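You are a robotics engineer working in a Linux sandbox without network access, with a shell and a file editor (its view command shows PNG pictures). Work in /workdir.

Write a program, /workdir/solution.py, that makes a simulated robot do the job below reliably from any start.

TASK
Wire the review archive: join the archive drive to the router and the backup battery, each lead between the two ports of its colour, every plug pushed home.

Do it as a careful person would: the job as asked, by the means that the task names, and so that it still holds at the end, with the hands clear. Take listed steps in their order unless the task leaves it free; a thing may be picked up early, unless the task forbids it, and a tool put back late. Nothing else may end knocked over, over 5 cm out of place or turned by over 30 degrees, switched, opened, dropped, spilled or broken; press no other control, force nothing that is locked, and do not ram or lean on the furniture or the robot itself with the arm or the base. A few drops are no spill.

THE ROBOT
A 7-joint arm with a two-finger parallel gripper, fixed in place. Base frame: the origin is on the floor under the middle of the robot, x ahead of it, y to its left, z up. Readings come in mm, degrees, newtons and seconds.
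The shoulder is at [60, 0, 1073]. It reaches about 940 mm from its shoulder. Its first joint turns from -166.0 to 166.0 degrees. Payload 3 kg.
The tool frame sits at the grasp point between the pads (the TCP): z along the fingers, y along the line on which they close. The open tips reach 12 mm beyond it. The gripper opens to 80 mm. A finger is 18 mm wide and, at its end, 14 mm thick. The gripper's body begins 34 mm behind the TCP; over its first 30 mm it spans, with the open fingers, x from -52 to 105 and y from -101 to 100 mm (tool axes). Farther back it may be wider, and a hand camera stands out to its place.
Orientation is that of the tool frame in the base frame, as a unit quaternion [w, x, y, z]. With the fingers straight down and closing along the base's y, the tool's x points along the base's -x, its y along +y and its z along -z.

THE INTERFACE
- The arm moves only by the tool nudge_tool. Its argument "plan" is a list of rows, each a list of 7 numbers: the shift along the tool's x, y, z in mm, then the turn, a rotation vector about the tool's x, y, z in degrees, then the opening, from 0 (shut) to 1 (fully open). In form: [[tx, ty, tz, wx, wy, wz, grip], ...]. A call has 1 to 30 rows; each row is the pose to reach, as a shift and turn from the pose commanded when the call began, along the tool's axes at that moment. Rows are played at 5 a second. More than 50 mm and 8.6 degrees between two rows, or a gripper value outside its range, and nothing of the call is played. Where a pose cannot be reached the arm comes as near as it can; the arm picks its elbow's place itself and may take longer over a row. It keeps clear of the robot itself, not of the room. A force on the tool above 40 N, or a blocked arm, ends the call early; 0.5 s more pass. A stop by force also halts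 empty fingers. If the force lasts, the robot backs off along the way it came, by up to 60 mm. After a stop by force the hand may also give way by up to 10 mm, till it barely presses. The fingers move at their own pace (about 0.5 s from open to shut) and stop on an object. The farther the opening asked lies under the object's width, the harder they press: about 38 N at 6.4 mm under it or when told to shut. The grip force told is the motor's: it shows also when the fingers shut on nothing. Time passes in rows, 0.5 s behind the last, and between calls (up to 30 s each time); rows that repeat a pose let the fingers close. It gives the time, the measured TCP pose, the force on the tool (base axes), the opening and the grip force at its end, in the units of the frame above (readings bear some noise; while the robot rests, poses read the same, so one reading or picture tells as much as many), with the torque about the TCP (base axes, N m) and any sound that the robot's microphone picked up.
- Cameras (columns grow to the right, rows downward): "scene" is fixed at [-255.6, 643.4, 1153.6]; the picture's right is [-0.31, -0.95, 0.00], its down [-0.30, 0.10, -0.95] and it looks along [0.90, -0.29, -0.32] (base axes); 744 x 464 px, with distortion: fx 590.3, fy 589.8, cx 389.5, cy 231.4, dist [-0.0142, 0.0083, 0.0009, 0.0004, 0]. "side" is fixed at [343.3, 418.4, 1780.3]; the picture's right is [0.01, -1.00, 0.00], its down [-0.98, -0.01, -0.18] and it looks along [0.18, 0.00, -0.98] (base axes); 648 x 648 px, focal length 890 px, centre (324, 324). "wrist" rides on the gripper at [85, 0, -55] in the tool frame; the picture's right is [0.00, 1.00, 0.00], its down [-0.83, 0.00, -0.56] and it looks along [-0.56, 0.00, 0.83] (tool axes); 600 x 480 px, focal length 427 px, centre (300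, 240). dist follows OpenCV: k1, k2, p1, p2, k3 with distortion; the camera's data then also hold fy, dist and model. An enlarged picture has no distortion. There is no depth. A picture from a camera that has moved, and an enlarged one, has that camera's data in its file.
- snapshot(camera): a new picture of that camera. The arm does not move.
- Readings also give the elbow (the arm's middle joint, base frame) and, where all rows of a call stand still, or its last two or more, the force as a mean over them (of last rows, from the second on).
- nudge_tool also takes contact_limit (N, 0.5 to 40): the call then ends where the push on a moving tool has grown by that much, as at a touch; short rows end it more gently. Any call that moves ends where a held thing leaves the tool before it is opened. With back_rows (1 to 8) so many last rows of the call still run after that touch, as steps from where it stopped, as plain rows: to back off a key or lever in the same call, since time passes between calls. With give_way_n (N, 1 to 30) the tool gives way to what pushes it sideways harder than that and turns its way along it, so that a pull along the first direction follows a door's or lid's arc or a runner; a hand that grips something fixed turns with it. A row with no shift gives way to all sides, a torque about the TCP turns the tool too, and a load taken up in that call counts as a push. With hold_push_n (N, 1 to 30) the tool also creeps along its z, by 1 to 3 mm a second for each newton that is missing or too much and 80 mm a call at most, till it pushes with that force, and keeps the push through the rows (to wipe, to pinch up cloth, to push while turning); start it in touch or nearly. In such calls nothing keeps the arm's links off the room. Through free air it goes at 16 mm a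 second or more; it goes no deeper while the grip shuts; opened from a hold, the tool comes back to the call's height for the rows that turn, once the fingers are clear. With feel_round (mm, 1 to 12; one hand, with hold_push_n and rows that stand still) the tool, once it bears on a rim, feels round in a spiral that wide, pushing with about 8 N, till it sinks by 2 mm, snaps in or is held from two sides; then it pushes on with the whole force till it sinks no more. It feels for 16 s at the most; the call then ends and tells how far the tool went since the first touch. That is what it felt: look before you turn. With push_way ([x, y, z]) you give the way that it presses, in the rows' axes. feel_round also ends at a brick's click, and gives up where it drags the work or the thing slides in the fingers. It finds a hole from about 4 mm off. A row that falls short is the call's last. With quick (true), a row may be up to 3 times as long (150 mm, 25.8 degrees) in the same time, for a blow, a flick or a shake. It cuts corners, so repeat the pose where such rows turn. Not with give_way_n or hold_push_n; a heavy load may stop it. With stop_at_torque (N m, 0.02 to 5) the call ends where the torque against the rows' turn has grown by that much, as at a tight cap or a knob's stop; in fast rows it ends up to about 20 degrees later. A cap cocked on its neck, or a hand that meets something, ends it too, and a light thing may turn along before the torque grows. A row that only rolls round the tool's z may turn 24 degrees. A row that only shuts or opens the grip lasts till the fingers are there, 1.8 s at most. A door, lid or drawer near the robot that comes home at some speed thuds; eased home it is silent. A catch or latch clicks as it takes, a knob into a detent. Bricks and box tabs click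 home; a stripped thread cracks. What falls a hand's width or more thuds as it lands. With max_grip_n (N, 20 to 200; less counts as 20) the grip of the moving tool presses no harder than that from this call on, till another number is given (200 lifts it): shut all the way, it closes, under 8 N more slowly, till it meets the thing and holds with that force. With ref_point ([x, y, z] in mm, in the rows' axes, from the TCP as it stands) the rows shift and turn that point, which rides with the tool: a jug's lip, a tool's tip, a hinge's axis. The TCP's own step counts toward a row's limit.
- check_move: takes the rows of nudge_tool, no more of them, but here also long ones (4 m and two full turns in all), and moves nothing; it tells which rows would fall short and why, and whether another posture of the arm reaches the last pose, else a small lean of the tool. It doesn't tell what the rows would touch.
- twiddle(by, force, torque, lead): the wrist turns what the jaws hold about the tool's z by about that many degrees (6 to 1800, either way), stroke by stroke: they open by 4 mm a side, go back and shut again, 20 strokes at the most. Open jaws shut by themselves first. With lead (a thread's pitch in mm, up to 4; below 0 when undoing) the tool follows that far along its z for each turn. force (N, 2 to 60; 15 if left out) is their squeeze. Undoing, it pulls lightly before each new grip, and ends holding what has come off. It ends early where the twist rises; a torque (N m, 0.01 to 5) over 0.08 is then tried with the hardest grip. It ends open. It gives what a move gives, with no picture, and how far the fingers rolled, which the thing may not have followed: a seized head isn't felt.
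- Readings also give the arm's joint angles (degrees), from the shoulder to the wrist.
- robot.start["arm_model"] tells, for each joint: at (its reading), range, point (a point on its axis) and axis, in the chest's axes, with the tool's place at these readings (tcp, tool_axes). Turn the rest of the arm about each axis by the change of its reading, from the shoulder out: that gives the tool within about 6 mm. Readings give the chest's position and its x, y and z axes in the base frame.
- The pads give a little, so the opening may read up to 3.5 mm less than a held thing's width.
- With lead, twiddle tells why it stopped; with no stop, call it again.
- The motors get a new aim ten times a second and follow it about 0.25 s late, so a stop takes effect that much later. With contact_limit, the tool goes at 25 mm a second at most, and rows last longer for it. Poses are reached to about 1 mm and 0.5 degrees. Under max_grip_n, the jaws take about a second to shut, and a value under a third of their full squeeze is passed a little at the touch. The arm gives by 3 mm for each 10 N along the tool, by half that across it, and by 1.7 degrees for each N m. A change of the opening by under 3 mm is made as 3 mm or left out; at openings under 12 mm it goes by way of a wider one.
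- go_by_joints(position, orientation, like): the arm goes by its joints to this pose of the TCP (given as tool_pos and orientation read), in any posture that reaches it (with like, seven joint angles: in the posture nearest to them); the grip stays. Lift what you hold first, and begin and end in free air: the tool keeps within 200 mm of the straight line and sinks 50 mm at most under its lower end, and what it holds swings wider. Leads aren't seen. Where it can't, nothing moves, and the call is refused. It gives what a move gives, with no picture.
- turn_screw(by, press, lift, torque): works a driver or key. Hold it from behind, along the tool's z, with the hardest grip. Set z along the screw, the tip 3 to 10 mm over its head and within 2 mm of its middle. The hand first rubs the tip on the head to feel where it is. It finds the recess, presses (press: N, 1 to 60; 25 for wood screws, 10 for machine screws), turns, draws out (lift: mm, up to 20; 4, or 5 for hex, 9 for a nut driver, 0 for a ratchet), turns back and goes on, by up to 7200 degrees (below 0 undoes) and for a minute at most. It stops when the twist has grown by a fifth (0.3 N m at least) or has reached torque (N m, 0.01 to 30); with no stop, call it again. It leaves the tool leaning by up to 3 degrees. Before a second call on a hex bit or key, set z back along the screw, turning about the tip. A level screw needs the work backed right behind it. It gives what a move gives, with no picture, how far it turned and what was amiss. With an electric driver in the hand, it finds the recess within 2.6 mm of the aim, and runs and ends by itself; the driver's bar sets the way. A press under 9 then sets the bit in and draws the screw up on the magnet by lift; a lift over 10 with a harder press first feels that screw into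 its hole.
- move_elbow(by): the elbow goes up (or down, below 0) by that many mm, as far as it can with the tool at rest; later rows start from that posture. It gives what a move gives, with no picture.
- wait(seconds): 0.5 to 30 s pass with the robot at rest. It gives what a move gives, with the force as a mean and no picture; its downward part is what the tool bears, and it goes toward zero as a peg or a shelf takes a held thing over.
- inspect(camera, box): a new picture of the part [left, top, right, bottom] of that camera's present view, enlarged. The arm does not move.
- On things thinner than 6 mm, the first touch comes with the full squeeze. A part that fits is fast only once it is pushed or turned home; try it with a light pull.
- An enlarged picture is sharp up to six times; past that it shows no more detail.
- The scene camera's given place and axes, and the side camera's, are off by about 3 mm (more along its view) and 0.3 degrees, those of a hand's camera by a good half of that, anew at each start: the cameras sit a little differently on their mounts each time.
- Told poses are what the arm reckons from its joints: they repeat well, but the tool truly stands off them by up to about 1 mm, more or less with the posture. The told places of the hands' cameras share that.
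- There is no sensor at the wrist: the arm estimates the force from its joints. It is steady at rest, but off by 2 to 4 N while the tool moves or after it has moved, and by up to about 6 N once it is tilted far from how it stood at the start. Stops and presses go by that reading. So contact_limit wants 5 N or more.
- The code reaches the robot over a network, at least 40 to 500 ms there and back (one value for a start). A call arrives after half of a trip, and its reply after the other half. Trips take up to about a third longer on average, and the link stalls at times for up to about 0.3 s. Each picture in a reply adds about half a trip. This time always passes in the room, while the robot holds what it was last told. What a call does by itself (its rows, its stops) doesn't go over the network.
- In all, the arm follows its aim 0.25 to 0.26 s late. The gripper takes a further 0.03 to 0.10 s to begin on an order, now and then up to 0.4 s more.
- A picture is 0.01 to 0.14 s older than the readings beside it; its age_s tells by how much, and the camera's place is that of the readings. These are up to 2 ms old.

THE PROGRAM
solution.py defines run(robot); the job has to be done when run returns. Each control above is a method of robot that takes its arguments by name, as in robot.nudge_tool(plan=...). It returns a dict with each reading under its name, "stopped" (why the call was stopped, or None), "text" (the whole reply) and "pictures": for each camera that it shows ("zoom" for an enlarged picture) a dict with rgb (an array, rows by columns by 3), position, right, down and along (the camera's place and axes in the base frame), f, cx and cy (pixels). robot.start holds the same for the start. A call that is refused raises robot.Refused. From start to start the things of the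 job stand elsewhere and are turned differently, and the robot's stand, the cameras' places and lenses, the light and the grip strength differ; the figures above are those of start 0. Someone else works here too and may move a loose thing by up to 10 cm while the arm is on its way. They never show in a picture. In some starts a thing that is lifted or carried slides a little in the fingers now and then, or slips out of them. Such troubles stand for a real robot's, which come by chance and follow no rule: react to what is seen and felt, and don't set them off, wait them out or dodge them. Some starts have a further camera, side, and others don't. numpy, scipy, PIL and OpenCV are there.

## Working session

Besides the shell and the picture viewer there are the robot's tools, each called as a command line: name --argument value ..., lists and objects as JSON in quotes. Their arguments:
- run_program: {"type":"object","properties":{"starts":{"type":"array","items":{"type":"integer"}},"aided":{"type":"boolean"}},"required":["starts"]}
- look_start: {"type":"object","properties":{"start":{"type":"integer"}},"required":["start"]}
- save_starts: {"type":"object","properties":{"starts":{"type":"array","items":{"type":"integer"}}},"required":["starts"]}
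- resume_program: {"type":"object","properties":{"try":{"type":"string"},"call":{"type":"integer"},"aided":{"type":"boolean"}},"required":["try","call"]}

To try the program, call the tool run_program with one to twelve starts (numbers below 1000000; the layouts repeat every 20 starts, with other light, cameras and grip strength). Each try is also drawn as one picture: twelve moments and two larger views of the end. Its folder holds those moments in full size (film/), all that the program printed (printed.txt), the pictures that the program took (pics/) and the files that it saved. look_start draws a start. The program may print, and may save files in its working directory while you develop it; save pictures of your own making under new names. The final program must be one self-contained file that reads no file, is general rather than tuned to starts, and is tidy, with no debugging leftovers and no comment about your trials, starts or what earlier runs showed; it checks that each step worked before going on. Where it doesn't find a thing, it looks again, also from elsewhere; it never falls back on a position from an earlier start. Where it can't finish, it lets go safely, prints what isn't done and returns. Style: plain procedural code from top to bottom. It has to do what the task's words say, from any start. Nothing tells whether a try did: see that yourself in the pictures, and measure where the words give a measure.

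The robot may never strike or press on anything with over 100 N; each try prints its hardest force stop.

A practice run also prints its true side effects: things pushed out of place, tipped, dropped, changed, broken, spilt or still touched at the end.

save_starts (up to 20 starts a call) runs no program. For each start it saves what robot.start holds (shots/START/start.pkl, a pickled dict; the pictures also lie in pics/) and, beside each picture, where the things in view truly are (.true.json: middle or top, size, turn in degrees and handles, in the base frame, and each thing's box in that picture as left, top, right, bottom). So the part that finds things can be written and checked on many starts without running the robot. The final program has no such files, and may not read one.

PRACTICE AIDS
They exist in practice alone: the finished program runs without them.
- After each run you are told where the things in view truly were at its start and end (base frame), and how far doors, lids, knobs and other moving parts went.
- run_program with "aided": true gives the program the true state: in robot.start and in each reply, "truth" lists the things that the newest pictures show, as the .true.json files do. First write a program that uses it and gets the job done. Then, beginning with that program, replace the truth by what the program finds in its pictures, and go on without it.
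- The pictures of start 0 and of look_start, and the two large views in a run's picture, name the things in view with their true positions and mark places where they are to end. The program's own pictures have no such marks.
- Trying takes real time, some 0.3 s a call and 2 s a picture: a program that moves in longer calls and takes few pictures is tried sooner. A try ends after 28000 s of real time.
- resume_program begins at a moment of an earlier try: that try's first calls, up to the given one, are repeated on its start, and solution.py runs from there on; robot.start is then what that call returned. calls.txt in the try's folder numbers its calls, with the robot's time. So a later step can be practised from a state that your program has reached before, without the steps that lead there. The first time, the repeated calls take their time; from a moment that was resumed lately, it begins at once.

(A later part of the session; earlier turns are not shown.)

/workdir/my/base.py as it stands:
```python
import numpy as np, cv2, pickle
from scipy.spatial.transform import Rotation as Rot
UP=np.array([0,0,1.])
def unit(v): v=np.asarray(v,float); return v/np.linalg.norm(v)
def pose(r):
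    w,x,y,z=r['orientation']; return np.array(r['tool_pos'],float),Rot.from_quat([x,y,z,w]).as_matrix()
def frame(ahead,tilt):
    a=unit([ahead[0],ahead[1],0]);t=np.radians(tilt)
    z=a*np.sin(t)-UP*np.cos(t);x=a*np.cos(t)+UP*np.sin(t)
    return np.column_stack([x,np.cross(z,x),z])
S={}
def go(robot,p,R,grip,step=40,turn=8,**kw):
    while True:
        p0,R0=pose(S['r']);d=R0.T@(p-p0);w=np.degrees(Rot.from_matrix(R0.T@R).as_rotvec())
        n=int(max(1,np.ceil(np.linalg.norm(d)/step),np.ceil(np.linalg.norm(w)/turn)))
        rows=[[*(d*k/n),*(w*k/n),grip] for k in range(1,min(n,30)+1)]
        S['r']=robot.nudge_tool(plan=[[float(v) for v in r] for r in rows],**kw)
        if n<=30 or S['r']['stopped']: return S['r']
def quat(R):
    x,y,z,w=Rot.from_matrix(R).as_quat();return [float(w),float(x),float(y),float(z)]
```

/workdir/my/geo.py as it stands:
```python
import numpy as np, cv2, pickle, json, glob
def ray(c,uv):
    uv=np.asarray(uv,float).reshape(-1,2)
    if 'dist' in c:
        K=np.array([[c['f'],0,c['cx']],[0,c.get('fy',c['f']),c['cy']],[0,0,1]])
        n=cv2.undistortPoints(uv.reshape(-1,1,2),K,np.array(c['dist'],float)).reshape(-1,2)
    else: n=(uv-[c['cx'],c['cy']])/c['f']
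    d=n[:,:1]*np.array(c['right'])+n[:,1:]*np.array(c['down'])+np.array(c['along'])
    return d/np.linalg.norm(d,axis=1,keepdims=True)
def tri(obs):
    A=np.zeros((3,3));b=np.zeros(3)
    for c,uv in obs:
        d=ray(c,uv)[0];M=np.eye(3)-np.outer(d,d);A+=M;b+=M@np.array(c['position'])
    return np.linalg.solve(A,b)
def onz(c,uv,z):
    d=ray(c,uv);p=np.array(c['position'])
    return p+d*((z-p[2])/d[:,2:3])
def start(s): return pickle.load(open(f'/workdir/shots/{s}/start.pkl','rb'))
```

run_program --starts '[0]' --aided true

```text
start 0: the program crashed; ended at 28 s after 26 calls; force stops 0; side effects: none; picture: runs/002_start0/film.png
truly, at the start (base frame, mm): blue lead middle [477.0, 531.0, 743.0]; blue plug middle [382.0, 676.0, 746.0], turned 34.0 degrees; blue plug middle [573.0, 388.0, 746.0], turned -146.0 degrees; green lead middle [688.0, 326.0, 743.0]; green plug middle [564.0, 472.0, 746.0], turned 40.0 degrees; green plug middle [809.0, 180.0, 746.0], turned -140.0 degrees; red lead middle [440.0, 383.0, 743.0]; red plug middle [300.0, 513.0, 746.0], turned 47.0 degrees; red plug middle [577.0, 251.0, 746.0], turned -133.0 degrees; medium star middle [328.0, 747.0, 779.0], turned -45.0 degrees
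truly, at the end (base frame, mm): blue lead middle [477.0, 531.0, 743.0]; blue plug middle [382.0, 676.0, 746.0], turned 34.0 degrees; blue plug middle [573.0, 388.0, 746.0], turned -146.0 degrees; green lead middle [688.0, 326.0, 743.0]; green plug middle [564.0, 472.0, 746.0], turned 40.0 degrees; green plug middle [809.0, 180.0, 746.0], turned -140.0 degrees; red lead middle [440.0, 383.0, 743.0]; red plug middle [300.0, 513.0, 746.0], turned 47.0 degrees; red plug middle [577.0, 251.0, 746.0], turned -133.0 degrees; medium star middle [328.0, 747.0, 779.0], turned -45.0 degrees; large star middle [284.0, 791.0, 790.0], turned -45.0 degrees
, 0.0, 1.0]] dict_keys([])
time: 15.3
tool_pos: [443.1, 423.4, 916.3]
orientation: [-0.202, 0.786, 0.324, 0.487]
ft_force: [0.5, 2.0, 0.0]
ft_torque: [-0.06, 0.14, -0.17]
opening: 79.9
grip_force: 0.1
joint angles: [-47.0, -61.1, 104.2, 137.2, 163.7, 37.3, 74.2]
elbow: [-77.1, 264.1, 1207.8]
out of reach, approached as far as the arm can: row 1 (row 1: the arm would meet the robot's body; short by 35.0 mm and 2.0 degrees)
joints allow a turn about the tool's z of: [40.0, 0.0]
chest position: [-0.2, 0.1, 1072.9]
chest axes: [[1.0, 0.0, 0.0], [0.0, 1.0, 0.0], [0.0, 0.0, 1.0]]
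4.80 times; it has an f, cx and cy of its own {'zoom': {'position': array([ 434.7,  414.8, 1016.7]), 'right': array([ 0.7076, -0.7066, -0.0012]), 'down': array([-0.6163, -0.6163, -0.4903]), 'along': array([ 0.3456,  0.3477, -0.8716]), 'f': 2048.4, 'cx': -578.4, 'cy': 614.4, 'age_s': 0.035, 'rgb': (480, 600, 3)}}
time: 20.9
tool_pos: [258.8, 470.2, 815.2]
orientation: [-0.101, 0.894, 0.367, 0.236]
ft_force: [0.3, 1.7, -0.1]
ft_torque: [-0.05, 0.03, -0.17]
opening: 79.9
grip_force: 0.1
joint angles: [-70.8, -33.4, 149.5, 123.5, 143.0, -4.6, 78.1]
elbow: [23.0, 234.2, 1298.2]
joints allow a turn about the tool's z of: [60.0, -80.0]
chest position: [-0.1, 0.1, 1072.9]
chest axes: [[1.0, 0.0, -0.0001], [0.0, 1.0, 0.0], [0.0001, 0.0, 1.0]]
time: 26.6
tool_pos: [395.1, 422.2, 889.7]
orientation: [-0.089, 0.89, 0.365, 0.257]
ft_force: [0.9, 3.5, -0.4]
ft_torque: [-0.35, 0.13, -0.2]
opening: 79.9
grip_force: 0.0
joint angles: [-107.7, -21.7, 164.3, 117.8, 162.1, -11.5, 31.2]
elbow: [139.1, 175.0, 1337.0]
out of reach, approached as far as the arm can: row 2 (row 2: joint 3, 5 at its end (1 is at the shoulder); short by 36.0 mm and 2.0 degrees)
joints allow a turn about the tool's z of: [80.0, -250.0]
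chest position: [-0.2, 0.1, 1072.9]
chest axes: [[1.0, 0.0, 0.0], [0.0, 1.0, 0.0], [0.0, 0.0, 1.0]]
Traceback (most recent call last):
  File "solution.py", line 45, in run
    r=robot.inspect(camera='wrist',box=[int(u-90),int(v-70),int(u+90),int(v+70)])
Refused: 650 is not a number from 0 to 600
```

```bash
cd /workdir; ls runs/002_start0 runs/002_start0/pics; cat runs/002_start0/calls.txt | cut -c1-150; grep -v -e '^chest' -e '^ft_' -e '^opening' -e '^grip' runs/002_start0/printed.txt | cut -c1-250 | head -70
```

```text
runs/002_start0:
calls.txt
film
film.png
pics
printed.txt
solution.py

runs/002_start0/pics:
000_scene.json
000_scene.png
000_side.json
000_side.png
000_wrist.json
000_wrist.png
001_zoom.json
001_zoom.png
006_wrist.json
006_wrist.png
007_zoom.json
007_zoom.png
008_scene.json
008_scene.png
011_wrist.json
011_wrist.png
012_zoom.json
012_zoom.png
013_scene.json
013_scene.png
016_wrist.json
016_wrist.png
017_zoom.json
017_zoom.png
018_scene.json
018_scene.png
021_wrist.json
021_wrist.png
022_zoom.json
022_zoom.png
027_wrist.json
027_wrist.png
1 0.2 s inspect
2 4.2 s go_by_joints
3 6.4 s nudge_tool
4 7.5 s nudge_tool
5 7.8 s snapshot
6 8.4 s inspect
7 9.0 s snapshot
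8 10.4 s nudge_tool
9 11.5 s nudge_tool
10 11.9 s snapshot
11 12.4 s inspect
12 12.9 s snapshot
13 14.2 s nudge_tool
14 15.3 s nudge_tool
15 15.7 s snapshot
16 16.2 s inspect
17 16.8 s snapshot
18 19.4 s nudge_tool
19 20.9 s nudge_tool
20 21.2 s snapshot
21 21.8 s inspect
22 23.6 s nudge_tool
23 25.3 s nudge_tool
24 26.6 s nudge_tool
25 26.9 s snapshot
2.65 times; it has an f, cx and cy of its own {'zoom': {'position': array([-255.6,  643.4, 1153.6]), 'right': array([-0.3074, -0.9516,  0.    ]), 'down': array([-0.304 ,  0.0982, -0.9476]), 'along': array([ 0.9017, -0.2913, -0.3195]), 'f': 1563.2, 'c
time: 4.2
tool_pos: [400.0, 349.7, 999.3]
orientation: [-0.147, 0.854, 0.353, 0.353]
joint angles: [-18.8, -24.6, 75.2, 146.6, 116.2, 11.1, 87.2]
elbow: [-21.0, 112.2, 1369.0]
time: 6.4
tool_pos: [388.6, 446.4, 939.1]
orientation: [-0.186, 0.805, 0.334, 0.453]
joint angles: [-42.5, -41.8, 103.8, 134.9, 163.2, 21.2, 59.8]
elbow: [-52.2, 211.2, 1295.2]
out of reach, approached as far as the arm can: row 4 (row 4: the arm would meet the robot's body; short by 23.0 mm and 3.0 degrees)
joints allow a turn about the tool's z of: [60.0, 0.0]
time: 7.5
tool_pos: [388.7, 446.8, 938.0]
orientation: [-0.19, 0.803, 0.333, 0.455]
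joint angles: [-42.4, -42.3, 103.8, 135.2, 163.8, 22.0, 59.8]
elbow: [-54.1, 212.0, 1294.0]
out of reach, approached as far as the arm can: row 1 (row 1: the arm would meet the robot's body; short by 38.0 mm and 4.0 degrees)
joints allow a turn about the tool's z of: [60.0, 0.0]
4.80 times; it has an f, cx and cy of its own {'zoom': {'position': array([ 385.9,  443.6, 1039.1]), 'right': array([ 0.7097, -0.7045, -0.0013]), 'down': array([-0.6396, -0.6435, -0.4205]), 'along': array([ 0.2954,  0.2992, -0.9073]), 'f': 2048.4, 'c
time: 10.4
tool_pos: [431.5, 429.7, 919.7]
orientation: [-0.2, 0.787, 0.326, 0.484]
joint angles: [-45.7, -58.4, 104.1, 137.0, 163.7, 34.7, 72.3]
elbow: [-78.1, 256.0, 1220.9]
out of reach, approached as far as the arm can: row 2 (row 2: the arm would meet the robot's body; short by 15.0 mm and 1.0 degrees)
joints allow a turn about the tool's z of: [50.0, 0.0]
time: 11.5
tool_pos: [431.5, 429.8, 919.7]
orientation: [-0.199, 0.787, 0.326, 0.485]
joint angles: [-45.6, -58.5, 104.2, 136.9, 163.8, 34.6, 72.2]
elbow: [-79.0, 256.1, 1220.9]
out of reach, approached as far as the arm can: row 1 (row 1: the arm would meet the robot's body; short by 34.0 mm and 2.0 degrees)
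joints allow a turn about the tool's z of: [50.0, 0.0]
4.80 times; it has an f, cx and cy of its own {'zoom': {'position': array([ 423.5,  421.9, 1020. ]), 'right': array([ 0.7076, -0.7066,  0.0029]), 'down': array([-0.6175, -0.6204, -0.4835]), 'along': array([ 0.3435,  0.3403, -0.8754]), 'f': 2048.4, 'c
time: 14.2
tool_pos: [441.5, 423.8, 917.0]
orientation: [-0.202, 0.785, 0.325, 0.487]
joint angles: [-46.7, -61.0, 104.1, 137.3, 163.7, 37.2, 74.3]
elbow: [-78.0, 263.0, 1208.9]
out of reach, approached as far as the arm can: row 1 (row 1: the arm would meet the robot's body; short by 24.0 mm and 1.0 degrees)
joints allow a turn about the tool's z of: [40.0, 0.0]
time: 15.3
tool_pos: [443.1, 423.4, 916.3]
orientation: [-0.202, 0.786, 0.324, 0.487]
joint angles: [-47.0, -61.1, 104.2, 137.2, 163.7, 37.3, 74.2]
elbow: [-77.1, 264.1, 1207.8]
out of reach, approached as far as the arm can: row 1 (row 1: the arm would meet the robot's body; short by 35.0 mm and 2.0 degrees)
joints allow a turn about the tool's z of: [40.0, 0.0]
4.80 times; it has an f, cx and cy of its own {'zoom': {'position': array([ 434.7,  414.8, 1016.7]), 'right': array([ 0.7076, -0.7066, -0.0012]), 'down': array([-0.6163, -0.6163, -0.4903]), 'along': array([ 0.3456,  0.3477, -0.8716]), 'f': 2048.4, 'c
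time: 20.9
tool_pos: [258.8, 470.2, 815.2]
orientation: [-0.101, 0.894, 0.367, 0.236]
joint angles: [-70.8, -33.4, 149.5, 123.5, 143.0, -4.6, 78.1]
elbow: [23.0, 234.2, 1298.2]
joints allow a turn about the tool's z of: [60.0, -80.0]
time: 26.6
tool_pos: [395.1, 422.2, 889.7]
orientation: [-0.089, 0.89, 0.365, 0.257]
joint angles: [-107.7, -21.7, 164.3, 117.8, 162.1, -11.5, 31.2]
elbow: [139.1, 175.0, 1337.0]
out of reach, approached as far as the arm can: row 2 (row 2: joint 3, 5 at its end (1 is at the shoulder); short by 36.0 mm and 2.0 degrees)
joints allow a turn about the tool's z of: [80.0, -250.0]
Traceback (most recent call last):
  File "solution.py", line 45, in run
```

View /workdir/runs/002_start0/film.png

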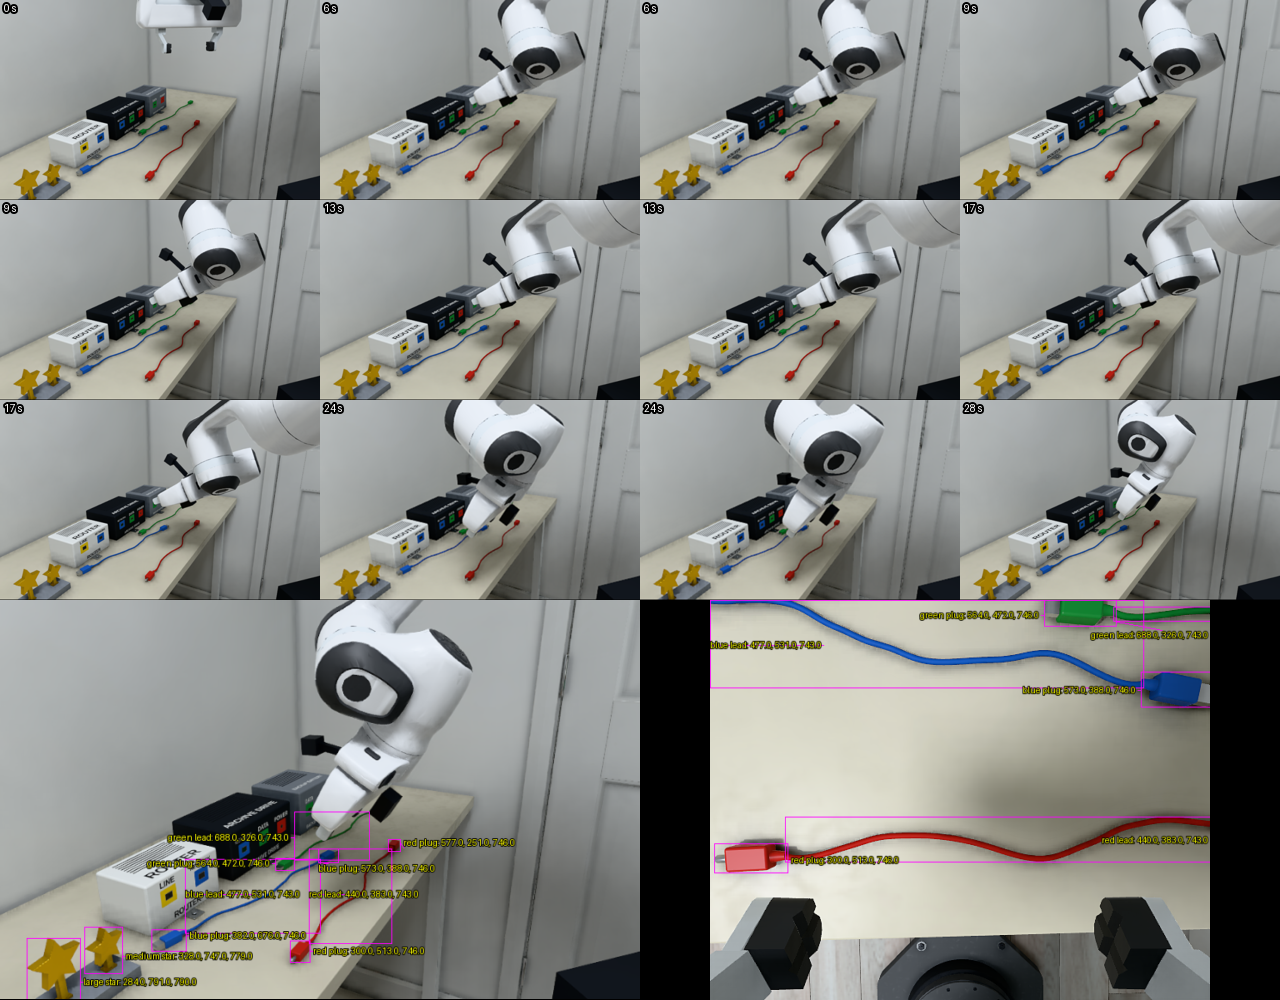

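```bash
cd /workdir; cat >> my/base.py <<'E'
def frame(ahead,tilt):
    a=unit([ahead[0],ahead[1],0]);t=np.radians(tilt)
    z=a*np.sin(t)-UP*np.cos(t);x=-a*np.cos(t)-UP*np.sin(t)
    return np.column_stack([x,np.cross(z,x),z])
def zoom(robot,cam,P,w):
    c=robot.snapshot(camera=cam)['pictures'][cam];H,W=c['rgb'].shape[:2]
    d=np.array(P)-c['position'];u=c['cx']+c['f']*d@c['right']/(d@c['along']);v=c['cy']+c['f']*d@c['down']/(d@c['along'])
    h=w*H/W;u=np.clip(u,w,W-w);v=np.clip(v,h,H-h)
    return robot.inspect(camera=cam,box=[int(u-w),int(v-h),int(u+w),int(v+h)])
def brief(r): print(' | '.join(l for l in r['text'].split('\n') if not l.startswith('chest')))
E
cat my/base.py > solution.py; cat >> solution.py <<'E'
def run(robot):
    S['r']=robot.start
    n=unit([.7,.7,0])
    R=frame(n,0)
    brief(go(robot,np.array([400,380,1000]),R,1.0))
    for port in [[478.7,621.8,789.4],[555,545,789],[599,502,789],[656,460,789],[730,381,789],[793,329,789]]:
        R=frame(n,25)
        p=np.array(port)-n*75+UP*45
        r=go(robot,p,R,1.0);brief(r)
        zoom(robot,'wrist',port,60)
    for plug,yaw in [([300,513,746],47),([573,388,746],-146),([564,472,746],40)]:
        a=np.array([-np.sin(np.radians(yaw)),np.cos(np.radians(yaw)),0])
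        R=frame(n,0)
        r=go(robot,np.array(plug)-n*25+UP*130,R,1.0)
        r=go(robot,np.array(plug)-n*25+UP*50,R,1.0);brief(r)
        zoom(robot,'wrist',plug,110)
        r=go(robot,np.array(plug)-n*25+UP*130,R,1.0)
    p=np.array([250,480,1000.])
    c=robot.start['pictures']['scene']; a=unit((p-c['position'])*[1,1,0])
    go(robot,p,frame(a,0),0.2); zoom(robot,'scene',p+UP*60,180)
    go(robot,p,frame(np.cross(UP,a),0),0.2); zoom(robot,'scene',p+UP*60,180); zoom(robot,'scene',p,62)
E
```

```text
(no output)
```

run_program --starts '[0]'

```text
start 0: the program ran to its end; ended at 49 s after 42 calls; force stops 0; side effects: none; picture: runs/003_start0/film.png
truly, at the start (base frame, mm): blue lead middle [477.0, 531.0, 743.0]; blue plug middle [382.0, 676.0, 746.0], turned 34.0 degrees; blue plug middle [573.0, 388.0, 746.0], turned -146.0 degrees; green lead middle [688.0, 326.0, 743.0]; green plug middle [564.0, 472.0, 746.0], turned 40.0 degrees; green plug middle [809.0, 180.0, 746.0], turned -140.0 degrees; red lead middle [440.0, 383.0, 743.0]; red plug middle [300.0, 513.0, 746.0], turned 47.0 degrees; red plug middle [577.0, 251.0, 746.0], turned -133.0 degrees; medium star middle [328.0, 747.0, 779.0], turned -45.0 degrees
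truly, at the end (base frame, mm): blue lead middle [477.0, 531.0, 743.0]; blue plug middle [382.0, 676.0, 746.0], turned 34.0 degrees; blue plug middle [573.0, 388.0, 746.0], turned -146.0 degrees; green lead middle [688.0, 326.0, 743.0]; green plug middle [564.0, 472.0, 746.0], turned 40.0 degrees; green plug middle [809.0, 180.0, 746.0], turned -140.0 degrees; red lead middle [440.0, 383.0, 743.0]; red plug middle [300.0, 513.0, 746.0], turned 47.0 degrees; red plug middle [577.0, 251.0, 746.0], turned -133.0 degrees; medium star middle [328.0, 747.0, 779.0], turned -45.0 degrees; large star middle [284.0, 791.0, 790.0], turned -45.0 degrees; small star middle [237.0, 838.0, 770.0], turned -45.0 degrees; star holder middle [237.0, 838.0, 748.0], turned -45.0 degrees
angles: [52.3, 34.1, -3.6, 118.8, 3.6, 2.2, 0.9] | elbow: [214.1, 191.0, 1287.9] | joints allow a turn about the tool's z of: [160.0, -260.0]
time: 10.8 | tool_pos: [546.6, 448.4, 834.0] | orientation: [0.2, -0.375, 0.901, 0.083] | ft_force: [0.1, 0.9, 0.5] | ft_torque: [-0.12, 0.3, -0.1] | opening: 79.9 | grip_force: 0.0 | joint angles: [41.1, 34.1, 1.9, 118.7, 2.9, 2.2, -5.7] | elbow: [243.0, 162.9, 1288.0] | joints allow a turn about the tool's z of: [170.0, -260.0]
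time: 13.2 | tool_pos: [602.0, 406.7, 834.0] | orientation: [0.201, -0.372, 0.903, 0.082] | ft_force: [-0.4, 4.2, -0.1] | ft_torque: [-0.29, 0.04, -0.16] | opening: 79.9 | grip_force: 0.0 | joint angles: [30.2, 36.1, 6.8, 115.0, 2.3, 4.4, -12.2] | elbow: [272.9, 135.0, 1280.2] | joints allow a turn about the tool's z of: [170.0, -250.0]
time: 15.8 | tool_pos: [677.3, 329.0, 834.4] | orientation: [0.2, -0.372, 0.903, 0.083] | ft_force: [-0.5, 1.3, -0.9] | ft_torque: [-0.07, -0.04, -0.08] | opening: 79.9 | grip_force: 0.1 | joint angles: [14.6, 39.4, 13.6, 109.3, 1.7, 8.6, -23.1] | elbow: [308.9, 84.9, 1266.1] | joints allow a turn about the tool's z of: [180.0, -230.0]
time: 18.5 | tool_pos: [740.1, 274.9, 834.2] | orientation: [0.199, -0.376, 0.901, 0.082] | ft_force: [0.1, 2.1, 0.8] | ft_torque: [-0.24, 0.12, -0.09] | opening: 79.9 | grip_force: 0.1 | joint angles: [6.4, 44.5, 16.4, 99.9, 1.2, 14.7, -30.3] | elbow: [334.0, 54.0, 1242.9] | joints allow a turn about the tool's z of: [180.0, -220.0]
time: 24.7 | tool_pos: [283.2, 495.3, 796.2] | orientation: [0.0, -0.382, 0.924, 0.002] | ft_force: [-0.6, 0.7, 1.4] | ft_torque: [-0.11, -0.11, -0.04] | opening: 79.9 | grip_force: 0.0 | joint angles: [56.9, 27.5, 8.0, 127.7, -8.5, 25.1, 26.8] | elbow: [170.0, 188.9, 1316.0] | joints allow a turn about the tool's z of: [140.0, -270.0]
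time: 31.1 | tool_pos: [555.8, 370.5, 795.7] | orientation: [0.003, -0.383, 0.924, -0.001] | ft_force: [0.4, 1.8, -0.5] | ft_torque: [-0.24, -0.04, 0.02] | opening: 79.9 | grip_force: 0.1 | joint angles: [35.2, 36.0, 1.5, 111.2, -2.1, 32.4, -6.8] | elbow: [265.0, 148.1, 1280.0] | joints allow a turn about the tool's z of: [160.0, -230.0]
time: 36.8 | tool_pos: [546.7, 454.8, 796.9] | orientation: [0.001, -0.382, 0.924, 0.002] | ft_force: [0.6, 1.0, 0.8] | ft_torque: [-0.14, 0.18, 0.06] | opening: 79.9 | grip_force: 0.1 | joint angles: [39.8, 42.2, 3.5, 99.2, -3.4, 38.5, 0.2] | elbow: [267.1, 179.0, 1252.2] | joints allow a turn about the tool's z of: [150.0, -240.0]
```

```bash
cd /workdir; ls runs/003_start0/pics | grep png | tr '\n' ' '; cat > my/mont.py <<'E'
import sys,cv2,numpy as np
def mont(fs,out,cols=3,w=600,h=480):
    ims=[]
    for f in fs:
        im=cv2.imread(f) if isinstance(f,str) else f
        s=min(w/im.shape[1],h/im.shape[0]);im=cv2.resize(im,None,fx=s,fy=s,interpolation=cv2.INTER_AREA if s<1 else cv2.INTER_LINEAR)
        c=np.zeros((h,w,3),np.uint8);c[:im.shape[0],:im.shape[1]]=im[:h,:w]
        if isinstance(f,str): cv2.putText(c,f.split('/')[-1][:-4],(4,16),0,.55,(255,0,255),2)
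        ims.append(c)
    while len(ims)%cols: ims.append(ims[0]*0)
    cv2.imwrite(out,np.vstack([np.hstack(ims[i:i+cols]) for i in range(0,len(ims),cols)]))
if __name__=='__main__':
    mont(sys.argv[4:],'/workdir/my/'+sys.argv[1]+'.png',int(sys.argv[2]),int(sys.argv[3]),int(int(sys.argv[3])*.8))
E
python3 my/mont.py a 3 600 $(ls runs/003_start0/pics/*zoom.png | head -9); python3 my/mont.py b 2 744 $(ls runs/003_start0/pics/*zoom.png | tail -3) runs/003_start0/pics/010_wrist.png
```

```text
000_scene.png 000_side.png 000_wrist.png 004_wrist.png 005_zoom.png 007_wrist.png 008_zoom.png 011_wrist.png 012_zoom.png 014_wrist.png 015_zoom.png 017_wrist.png 019_zoom.png 021_wrist.png 022_zoom.png 026_wrist.png 027_zoom.png 032_wrist.png 033_zoom.png 038_wrist.png 039_zoom.png 043_scene.png 044_zoom.png 046_scene.png 047_zoom.png 048_scene.png 049_zoom.png [ WARN:0@0.036] global loadsave.cpp:275 findDecoder imread_('runs/003_start0/pics/010_wrist.png'): can't open/read file: check file path/integrity
Traceback (most recent call last):
  File "/workdir/my/mont.py", line 13, in <module>
    mont(sys.argv[4:],'/workdir/my/'+sys.argv[1]+'.png',int(sys.argv[2]),int(sys.argv[3]),int(int(sys.argv[3])*.8))
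    ~~~~^^^^^^^^^^^^^^^^^^^^^^^^^^^^^^^^^^^^^^^^^^^^^^^^^^^^^^^^^^^^^^^^^^^^^^^^^^^^^^^^^^^^^^^^^^^^^^^^^^^^^^^^^^^
  File "/workdir/my/mont.py", line 6, in mont
    s=min(w/im.shape[1],h/im.shape[0]);im=cv2.resize(im,None,fx=s,fy=s,interpolation=cv2.INTER_AREA if s<1 else cv2.INTER_LINEAR)
            ^^^^^^^^
AttributeError: 'NoneType' object has no attribute 'shape'
```

View /workdir/my/a.png

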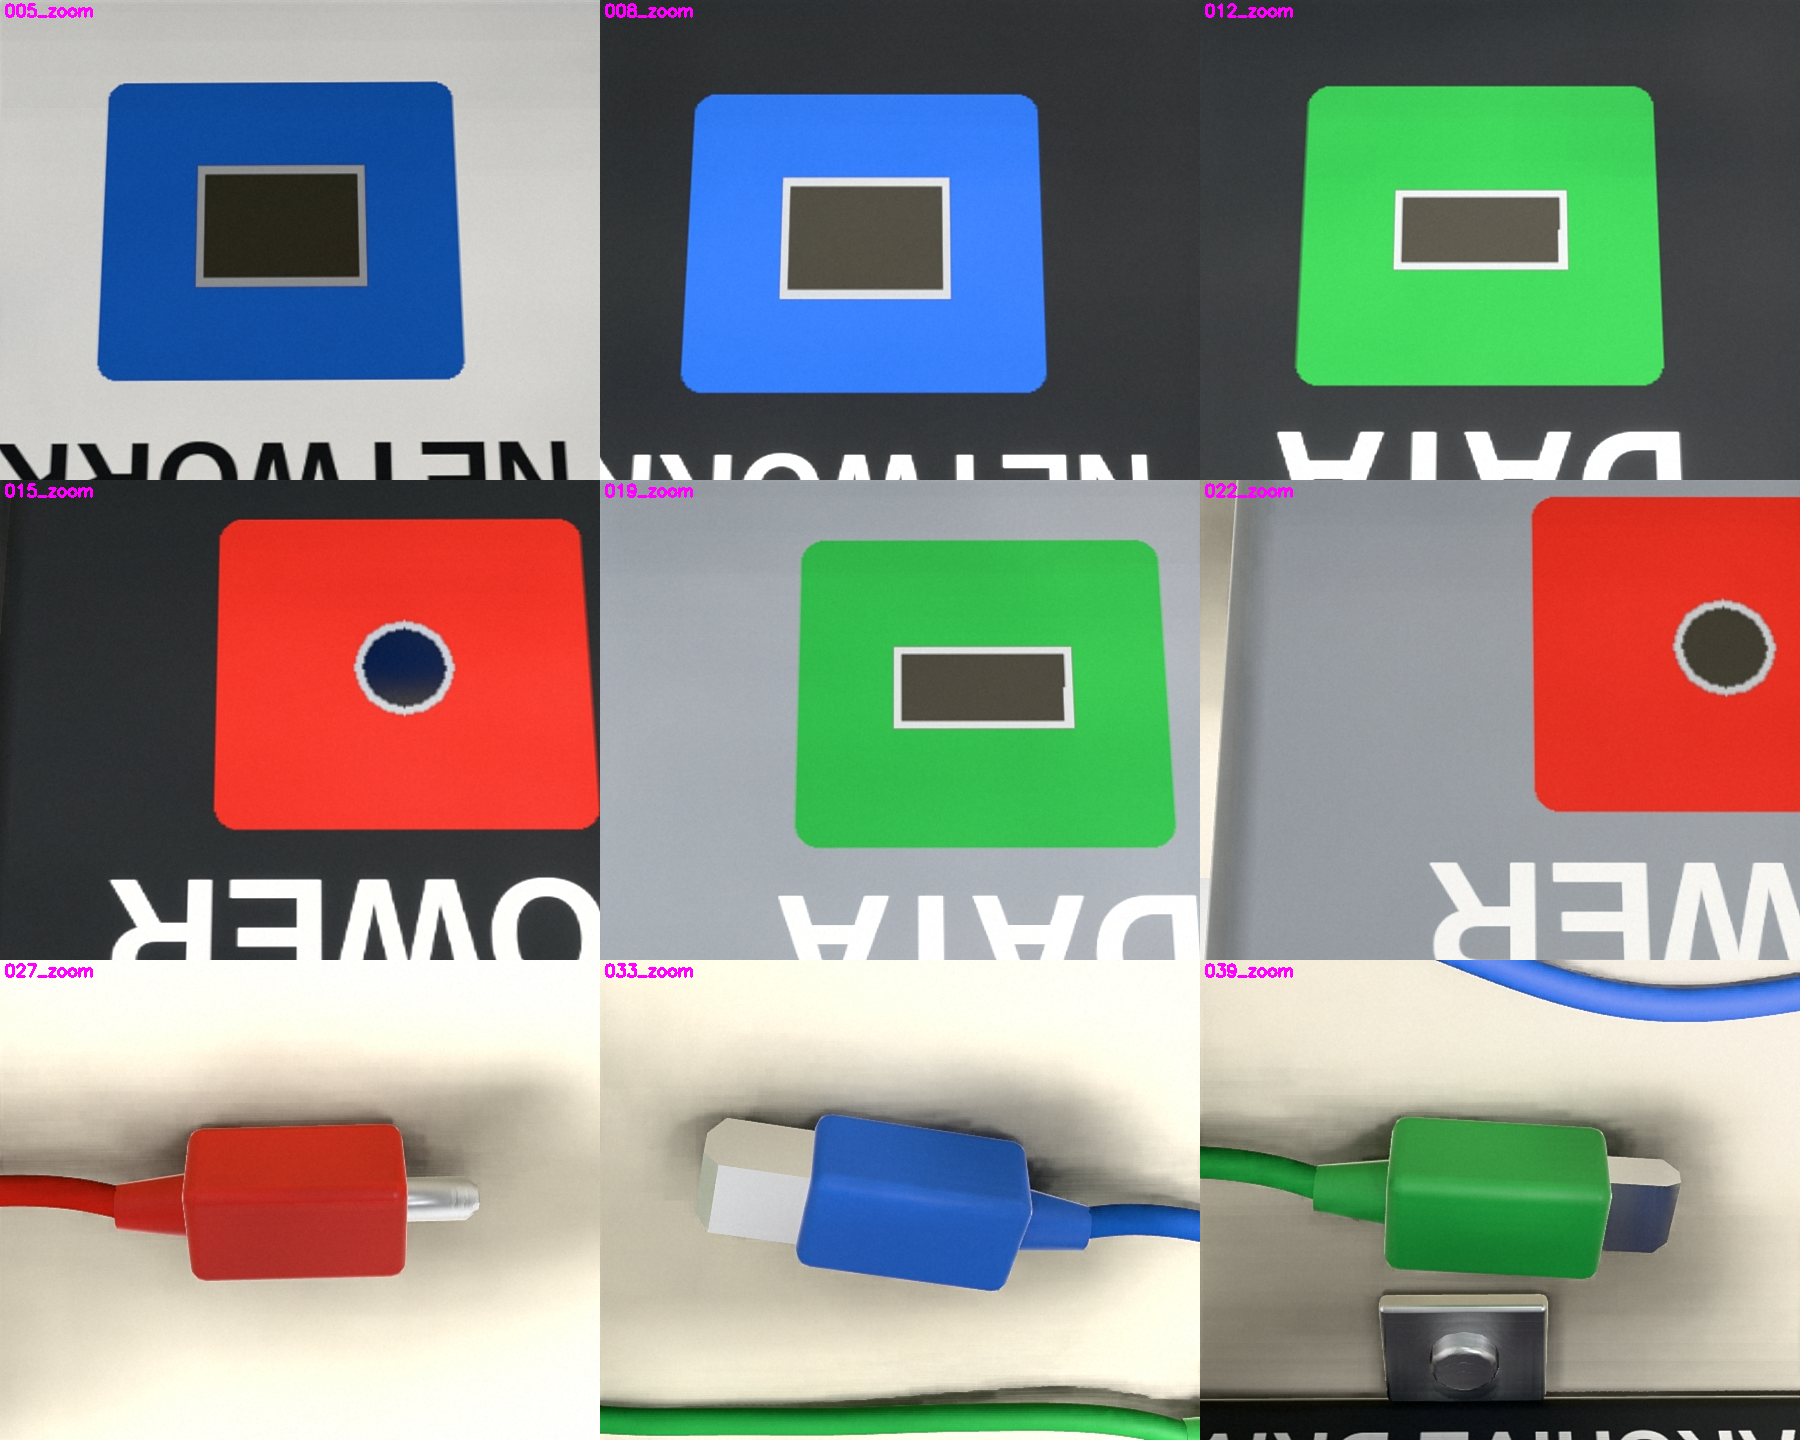

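```bash
cd /workdir; python3 my/mont.py b 2 744 $(ls runs/003_start0/pics/*zoom.png | tail -3) runs/003_start0/pics/011_wrist.png;  python3 my/mont.py a 3 600 runs/003_start0/pics/0{04,07,14,17,21,38}_wrist.png
```

```text
(no output)
```

View /workdir/my/b.png

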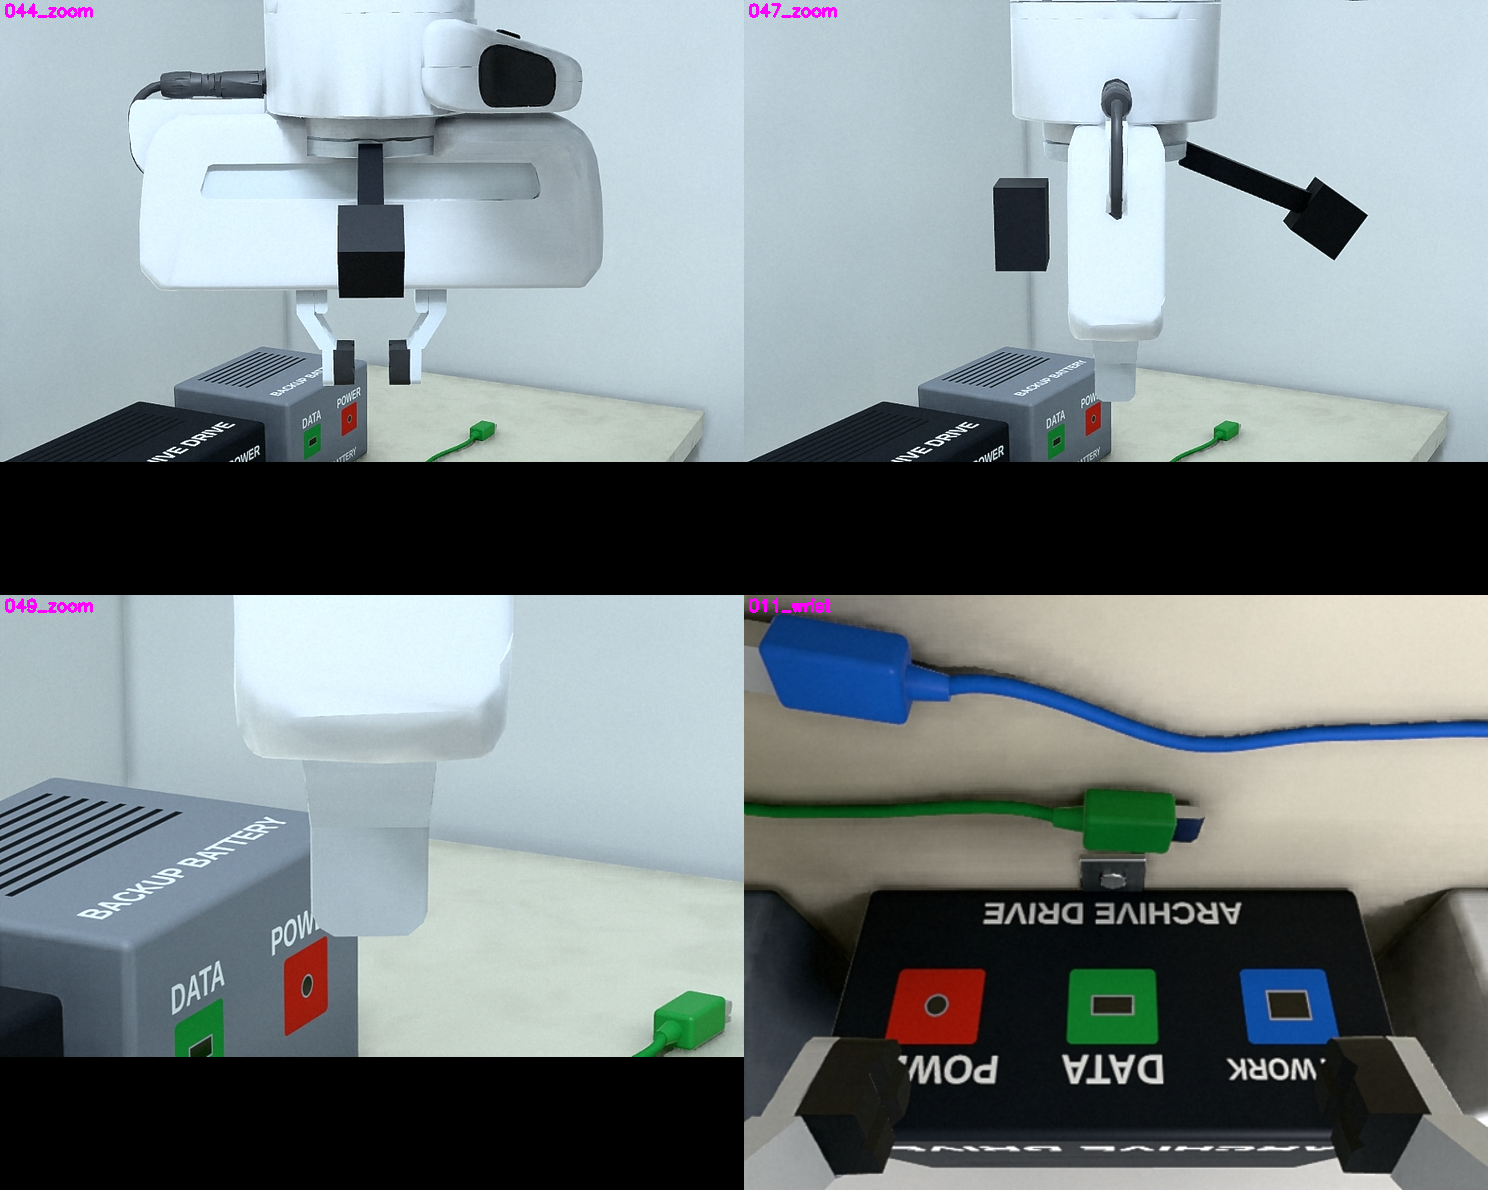

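View /workdir/my/a.png

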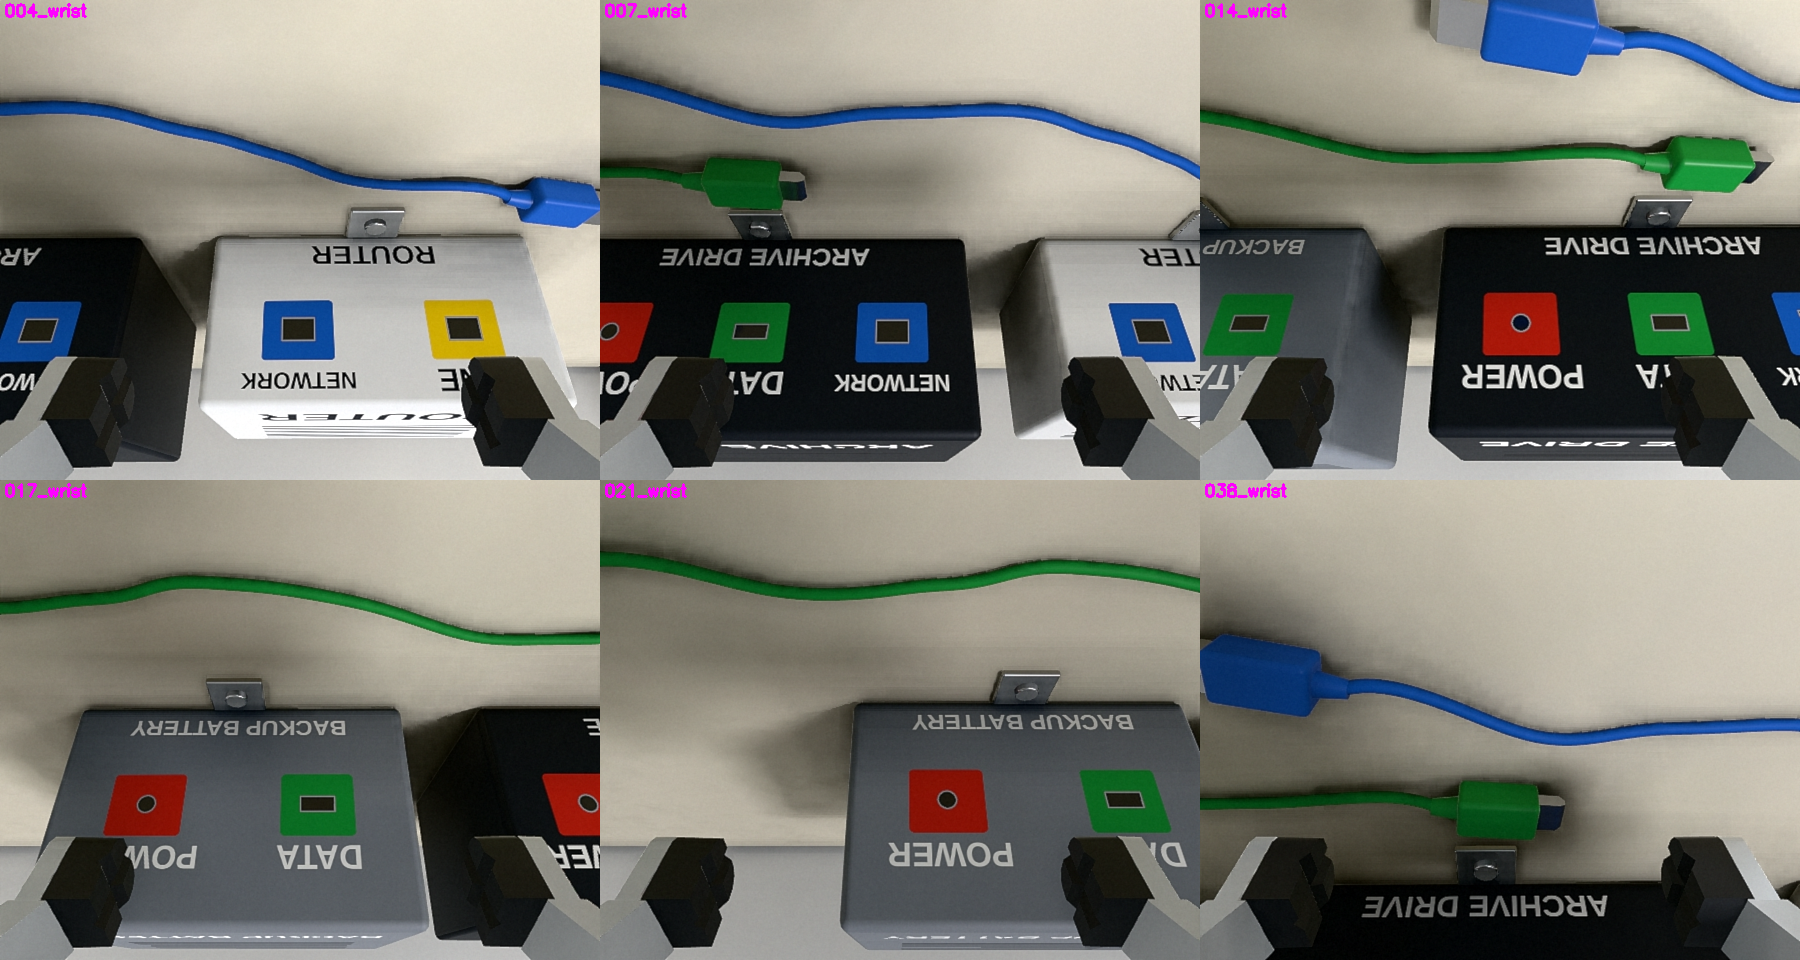

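```bash
cd /workdir; cat >> my/geo.py <<'E'
def load(f):
    f=f[:-4] if f.endswith('.png') else f
    c=json.load(open(f+'.json'))
    for k in ('position','right','down','along'): c[k]=np.array(c[k],float)
    c['rgb']=cv2.imread(f+'.png')[...,::-1].copy(); return c
def proj(c,P):
    d=np.asarray(P,float)-c['position']; z=d@c['along']
    return np.stack([c['cx']+c['f']*(d@c['right'])/z,c['cy']+c.get('fy',c['f'])*(d@c['down'])/z],-1)
E
cat > my/m1.py <<'E'
import sys; sys.path.insert(0,'/workdir/my')
from geo import *
from scipy.optimize import least_squares
from scipy.spatial.transform import Rotation as Rot
np.set_printoptions(precision=2,suppress=True,linewidth=150)
def score(rgb,k):
    f=rgb.astype(np.float32); o=np.delete(f,k,2).max(2)
    return (f[...,k]-o)/(f[...,k]+20)
def quads(c,k):
    m=(score(c['rgb'],k)>.27).astype(np.uint8)
    cs,h=cv2.findContours(m,cv2.RETR_CCOMP,cv2.CHAIN_APPROX_NONE);out=[]
    for i,ct in enumerate(cs):
        if h[0][i][3]>=0 or h[0][i][2]<0 or cv2.contourArea(ct)<400: continue
        q=cv2.approxPolyN(cv2.convexHull(ct).astype(np.float32),4).reshape(4,2)
        if cv2.contourArea(ct)/cv2.contourArea(q)<.95: continue
        if q.min()<2 or q[:,0].max()>597: continue
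        out.append((q,ct.reshape(-1,2)))
    return out
D='runs/003_start0/pics/'
ports=np.array([[478.7,621.8,789.4],[555,545,789],[599,502,789],[656,460,789],[730,381,789],[793,329,789]]);col=[2,2,1,0,1,0]
obs=[[] for _ in ports]
for f in sorted(glob.glob(D+'*_wrist.png')+glob.glob(D+'0[012]*_zoom.png')):
    c=load(f)
    for k in range(3):
        for q,ct in quads(c,k):
            for j,p in enumerate(ports):
                if col[j]==k and np.linalg.norm(proj(c,p)-q.mean(0))<c['f']*.12:
                    M=cv2.getPerspectiveTransform(np.float32([[-1,-1],[1,-1],[1,1],[-1,1]]),q)
                    obs[j].append((c,M[:2,2]/M[2,2]+.5,q+.5,f))
for j,o in enumerate(obs):
    if len(o)<2: print(j,len(o)); continue
    P=tri([(a[0],a[1]) for a in o]); print(j,len(o),P,[np.round(proj(a[0],P)-a[1],1) for a in o])
    n=np.array([.707,.707,0])
    for a in o:
        if 'zoom' in a[3]:
            d=ray(a[0],a[2]);X=a[0]['position']+d*(((P-a[0]['position'])@n)/(d@n))[:,None]
            print(np.linalg.norm(X-np.roll(X,1,0),axis=1))
            if j in (2,):
                c=a[0]
                d=ray(c,[[195,190],[367,190],[202,197],[360,197],[202,262]]);X=c['position']+d*(((P-c['position'])@n)/(d@n))[:,None];print(X)
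n=np.array([.707,.707,0])
def onface(c,uv,P):
    d=ray(c,uv);return c['position']+d*(((P-c['position'])@n)/(d@n))[:,None]
for j,f,uv in [(0,'004',[[350,237],[350,398]]),(1,'007',[[280,239],[280,432]]),(4,'017',[[280,230],[280,445]])]:
    P=tri([(a[0],a[1]) for a in obs[j]]); print(onface(load(D+f+'_wrist'),uv,P))
E
python3 my/m1.py
```

```text
0 3 [479.38 620.09 788.46] [array([0.1, 0. ]), array([-0.4,  0. ]), array([-0., -0.])]
[25.97 29.94 25.96 29.93]
1 3 [557.43 542.73 788.34] [array([ 0. , -0.3]), array([-0.4, -2.7]), array([0. , 0.8])]
[30.32 26.3  30.32 26.29]
2 4 [599.73 500.2  788.34] [array([-0.1, -1. ]), array([0.1, 0.3]), array([0.3, 1.8]), array([-0.1,  0.3])]
[30.34 26.31 30.37 26.29]
[[604.95 494.98 784.64]
 [594.54 505.39 784.6 ]
 [604.51 495.41 785.26]
 [594.97 504.96 785.23]
 [604.42 495.51 790.95]]
3 2 [642.08 457.71 788.28] [array([ 0. , -0.2]), array([0. , 0.2])]
4 3 [720.07 380.09 788.08] [array([-0.1, -0.2]), array([-0. , -0.8]), array([0. , 0.2])]
[30.14 26.11 30.12 26.13]
5 2 [769.74 330.61 788.12] [array([ 0. , -0.3]), array([-0. ,  0.2])]
[[461.9  637.57 742.8 ]
 [465.14 634.33 816.15]]
[[561.89 538.27 742.73]
 [560.4  539.76 827.78]]
[[731.81 368.35 742.84]
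 [730.11 370.05 833.09]]
```

```bash
cd /workdir; cat my/base.py > solution.py; cat >> solution.py <<'E'
def truth(r,name):
    return [t for t in r.get('truth',{}).get('things',[]) if t['name']==name] if isinstance(r.get('truth'),dict) else [t for t in r.get('truth',[]) if t['name']==name]
def run(robot):
    S['r']=robot.start
    print(type(robot.start['truth']))
    n=unit([.707,.707,0])
    brief(go(robot,np.array([350,400,950]),frame(n,15),1.0))
    def pick(c,yaw,off):
        a=np.array([-np.sin(np.radians(yaw)),np.cos(np.radians(yaw)),0])
        R=frame(a,15);p=np.array([c[0],c[1],740+17.])-a*off
        go(robot,p+UP*100,R,.45)
        go(robot,p+UP*40,R,.45); robot.snapshot(camera='wrist')
        brief(go(robot,p,R,.45,step=15)); robot.snapshot(camera='wrist')
        brief(go(robot,p,R,0.0))
        robot.snapshot(camera='wrist');robot.inspect(camera='wrist',box=[210,336,390,480])
        brief(go(robot,p+UP*70,R,0.0));robot.inspect(camera='wrist',box=[210,336,390,480])
    def insert(port,name):
        R=frame(n,15);p=np.array(port)+UP*10.5-n*50
        brief(go(robot,p+UP*40-n*20,R,0.0));robot.snapshot(camera='wrist')
        brief(go(robot,p,R,0.0));brief(go(robot,p,R,0.0));robot.snapshot(camera='wrist');robot.inspect(camera='wrist',box=[210,336,390,480])
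        r=robot.snapshot(camera='side');print(truth(r,name))
        for d in range(18,40,2):
            r=go(robot,p+n*d,R,0.0,contact_limit=25);print(d,end=' ');brief(r)
            if r['stopped']:break
        robot.snapshot(camera='wrist');r=zoom(robot,'scene',port,62);print(truth(r,name))
        p,R=pose(S['r'])
        brief(go(robot,p,R,.45))
        brief(go(robot,p+UP*50-n*20,R,.45));robot.snapshot(camera='wrist')
        go(robot,p+UP*250-n*200,R,.45)
        r=robot.snapshot(camera='side');robot.snapshot(camera='scene');print(truth(r,name));return r
    pick([300,513],47,3)
    r=insert([642.08,457.71,788.28],'red plug')
    t=[t for t in truth(r,'red plug') if t['centre'][2]<770][0]
    pick(t['centre'],t['yaw'],3)
    r=insert([769.74,330.61,788.12],'red plug')
E
```

```text
(no output)
```

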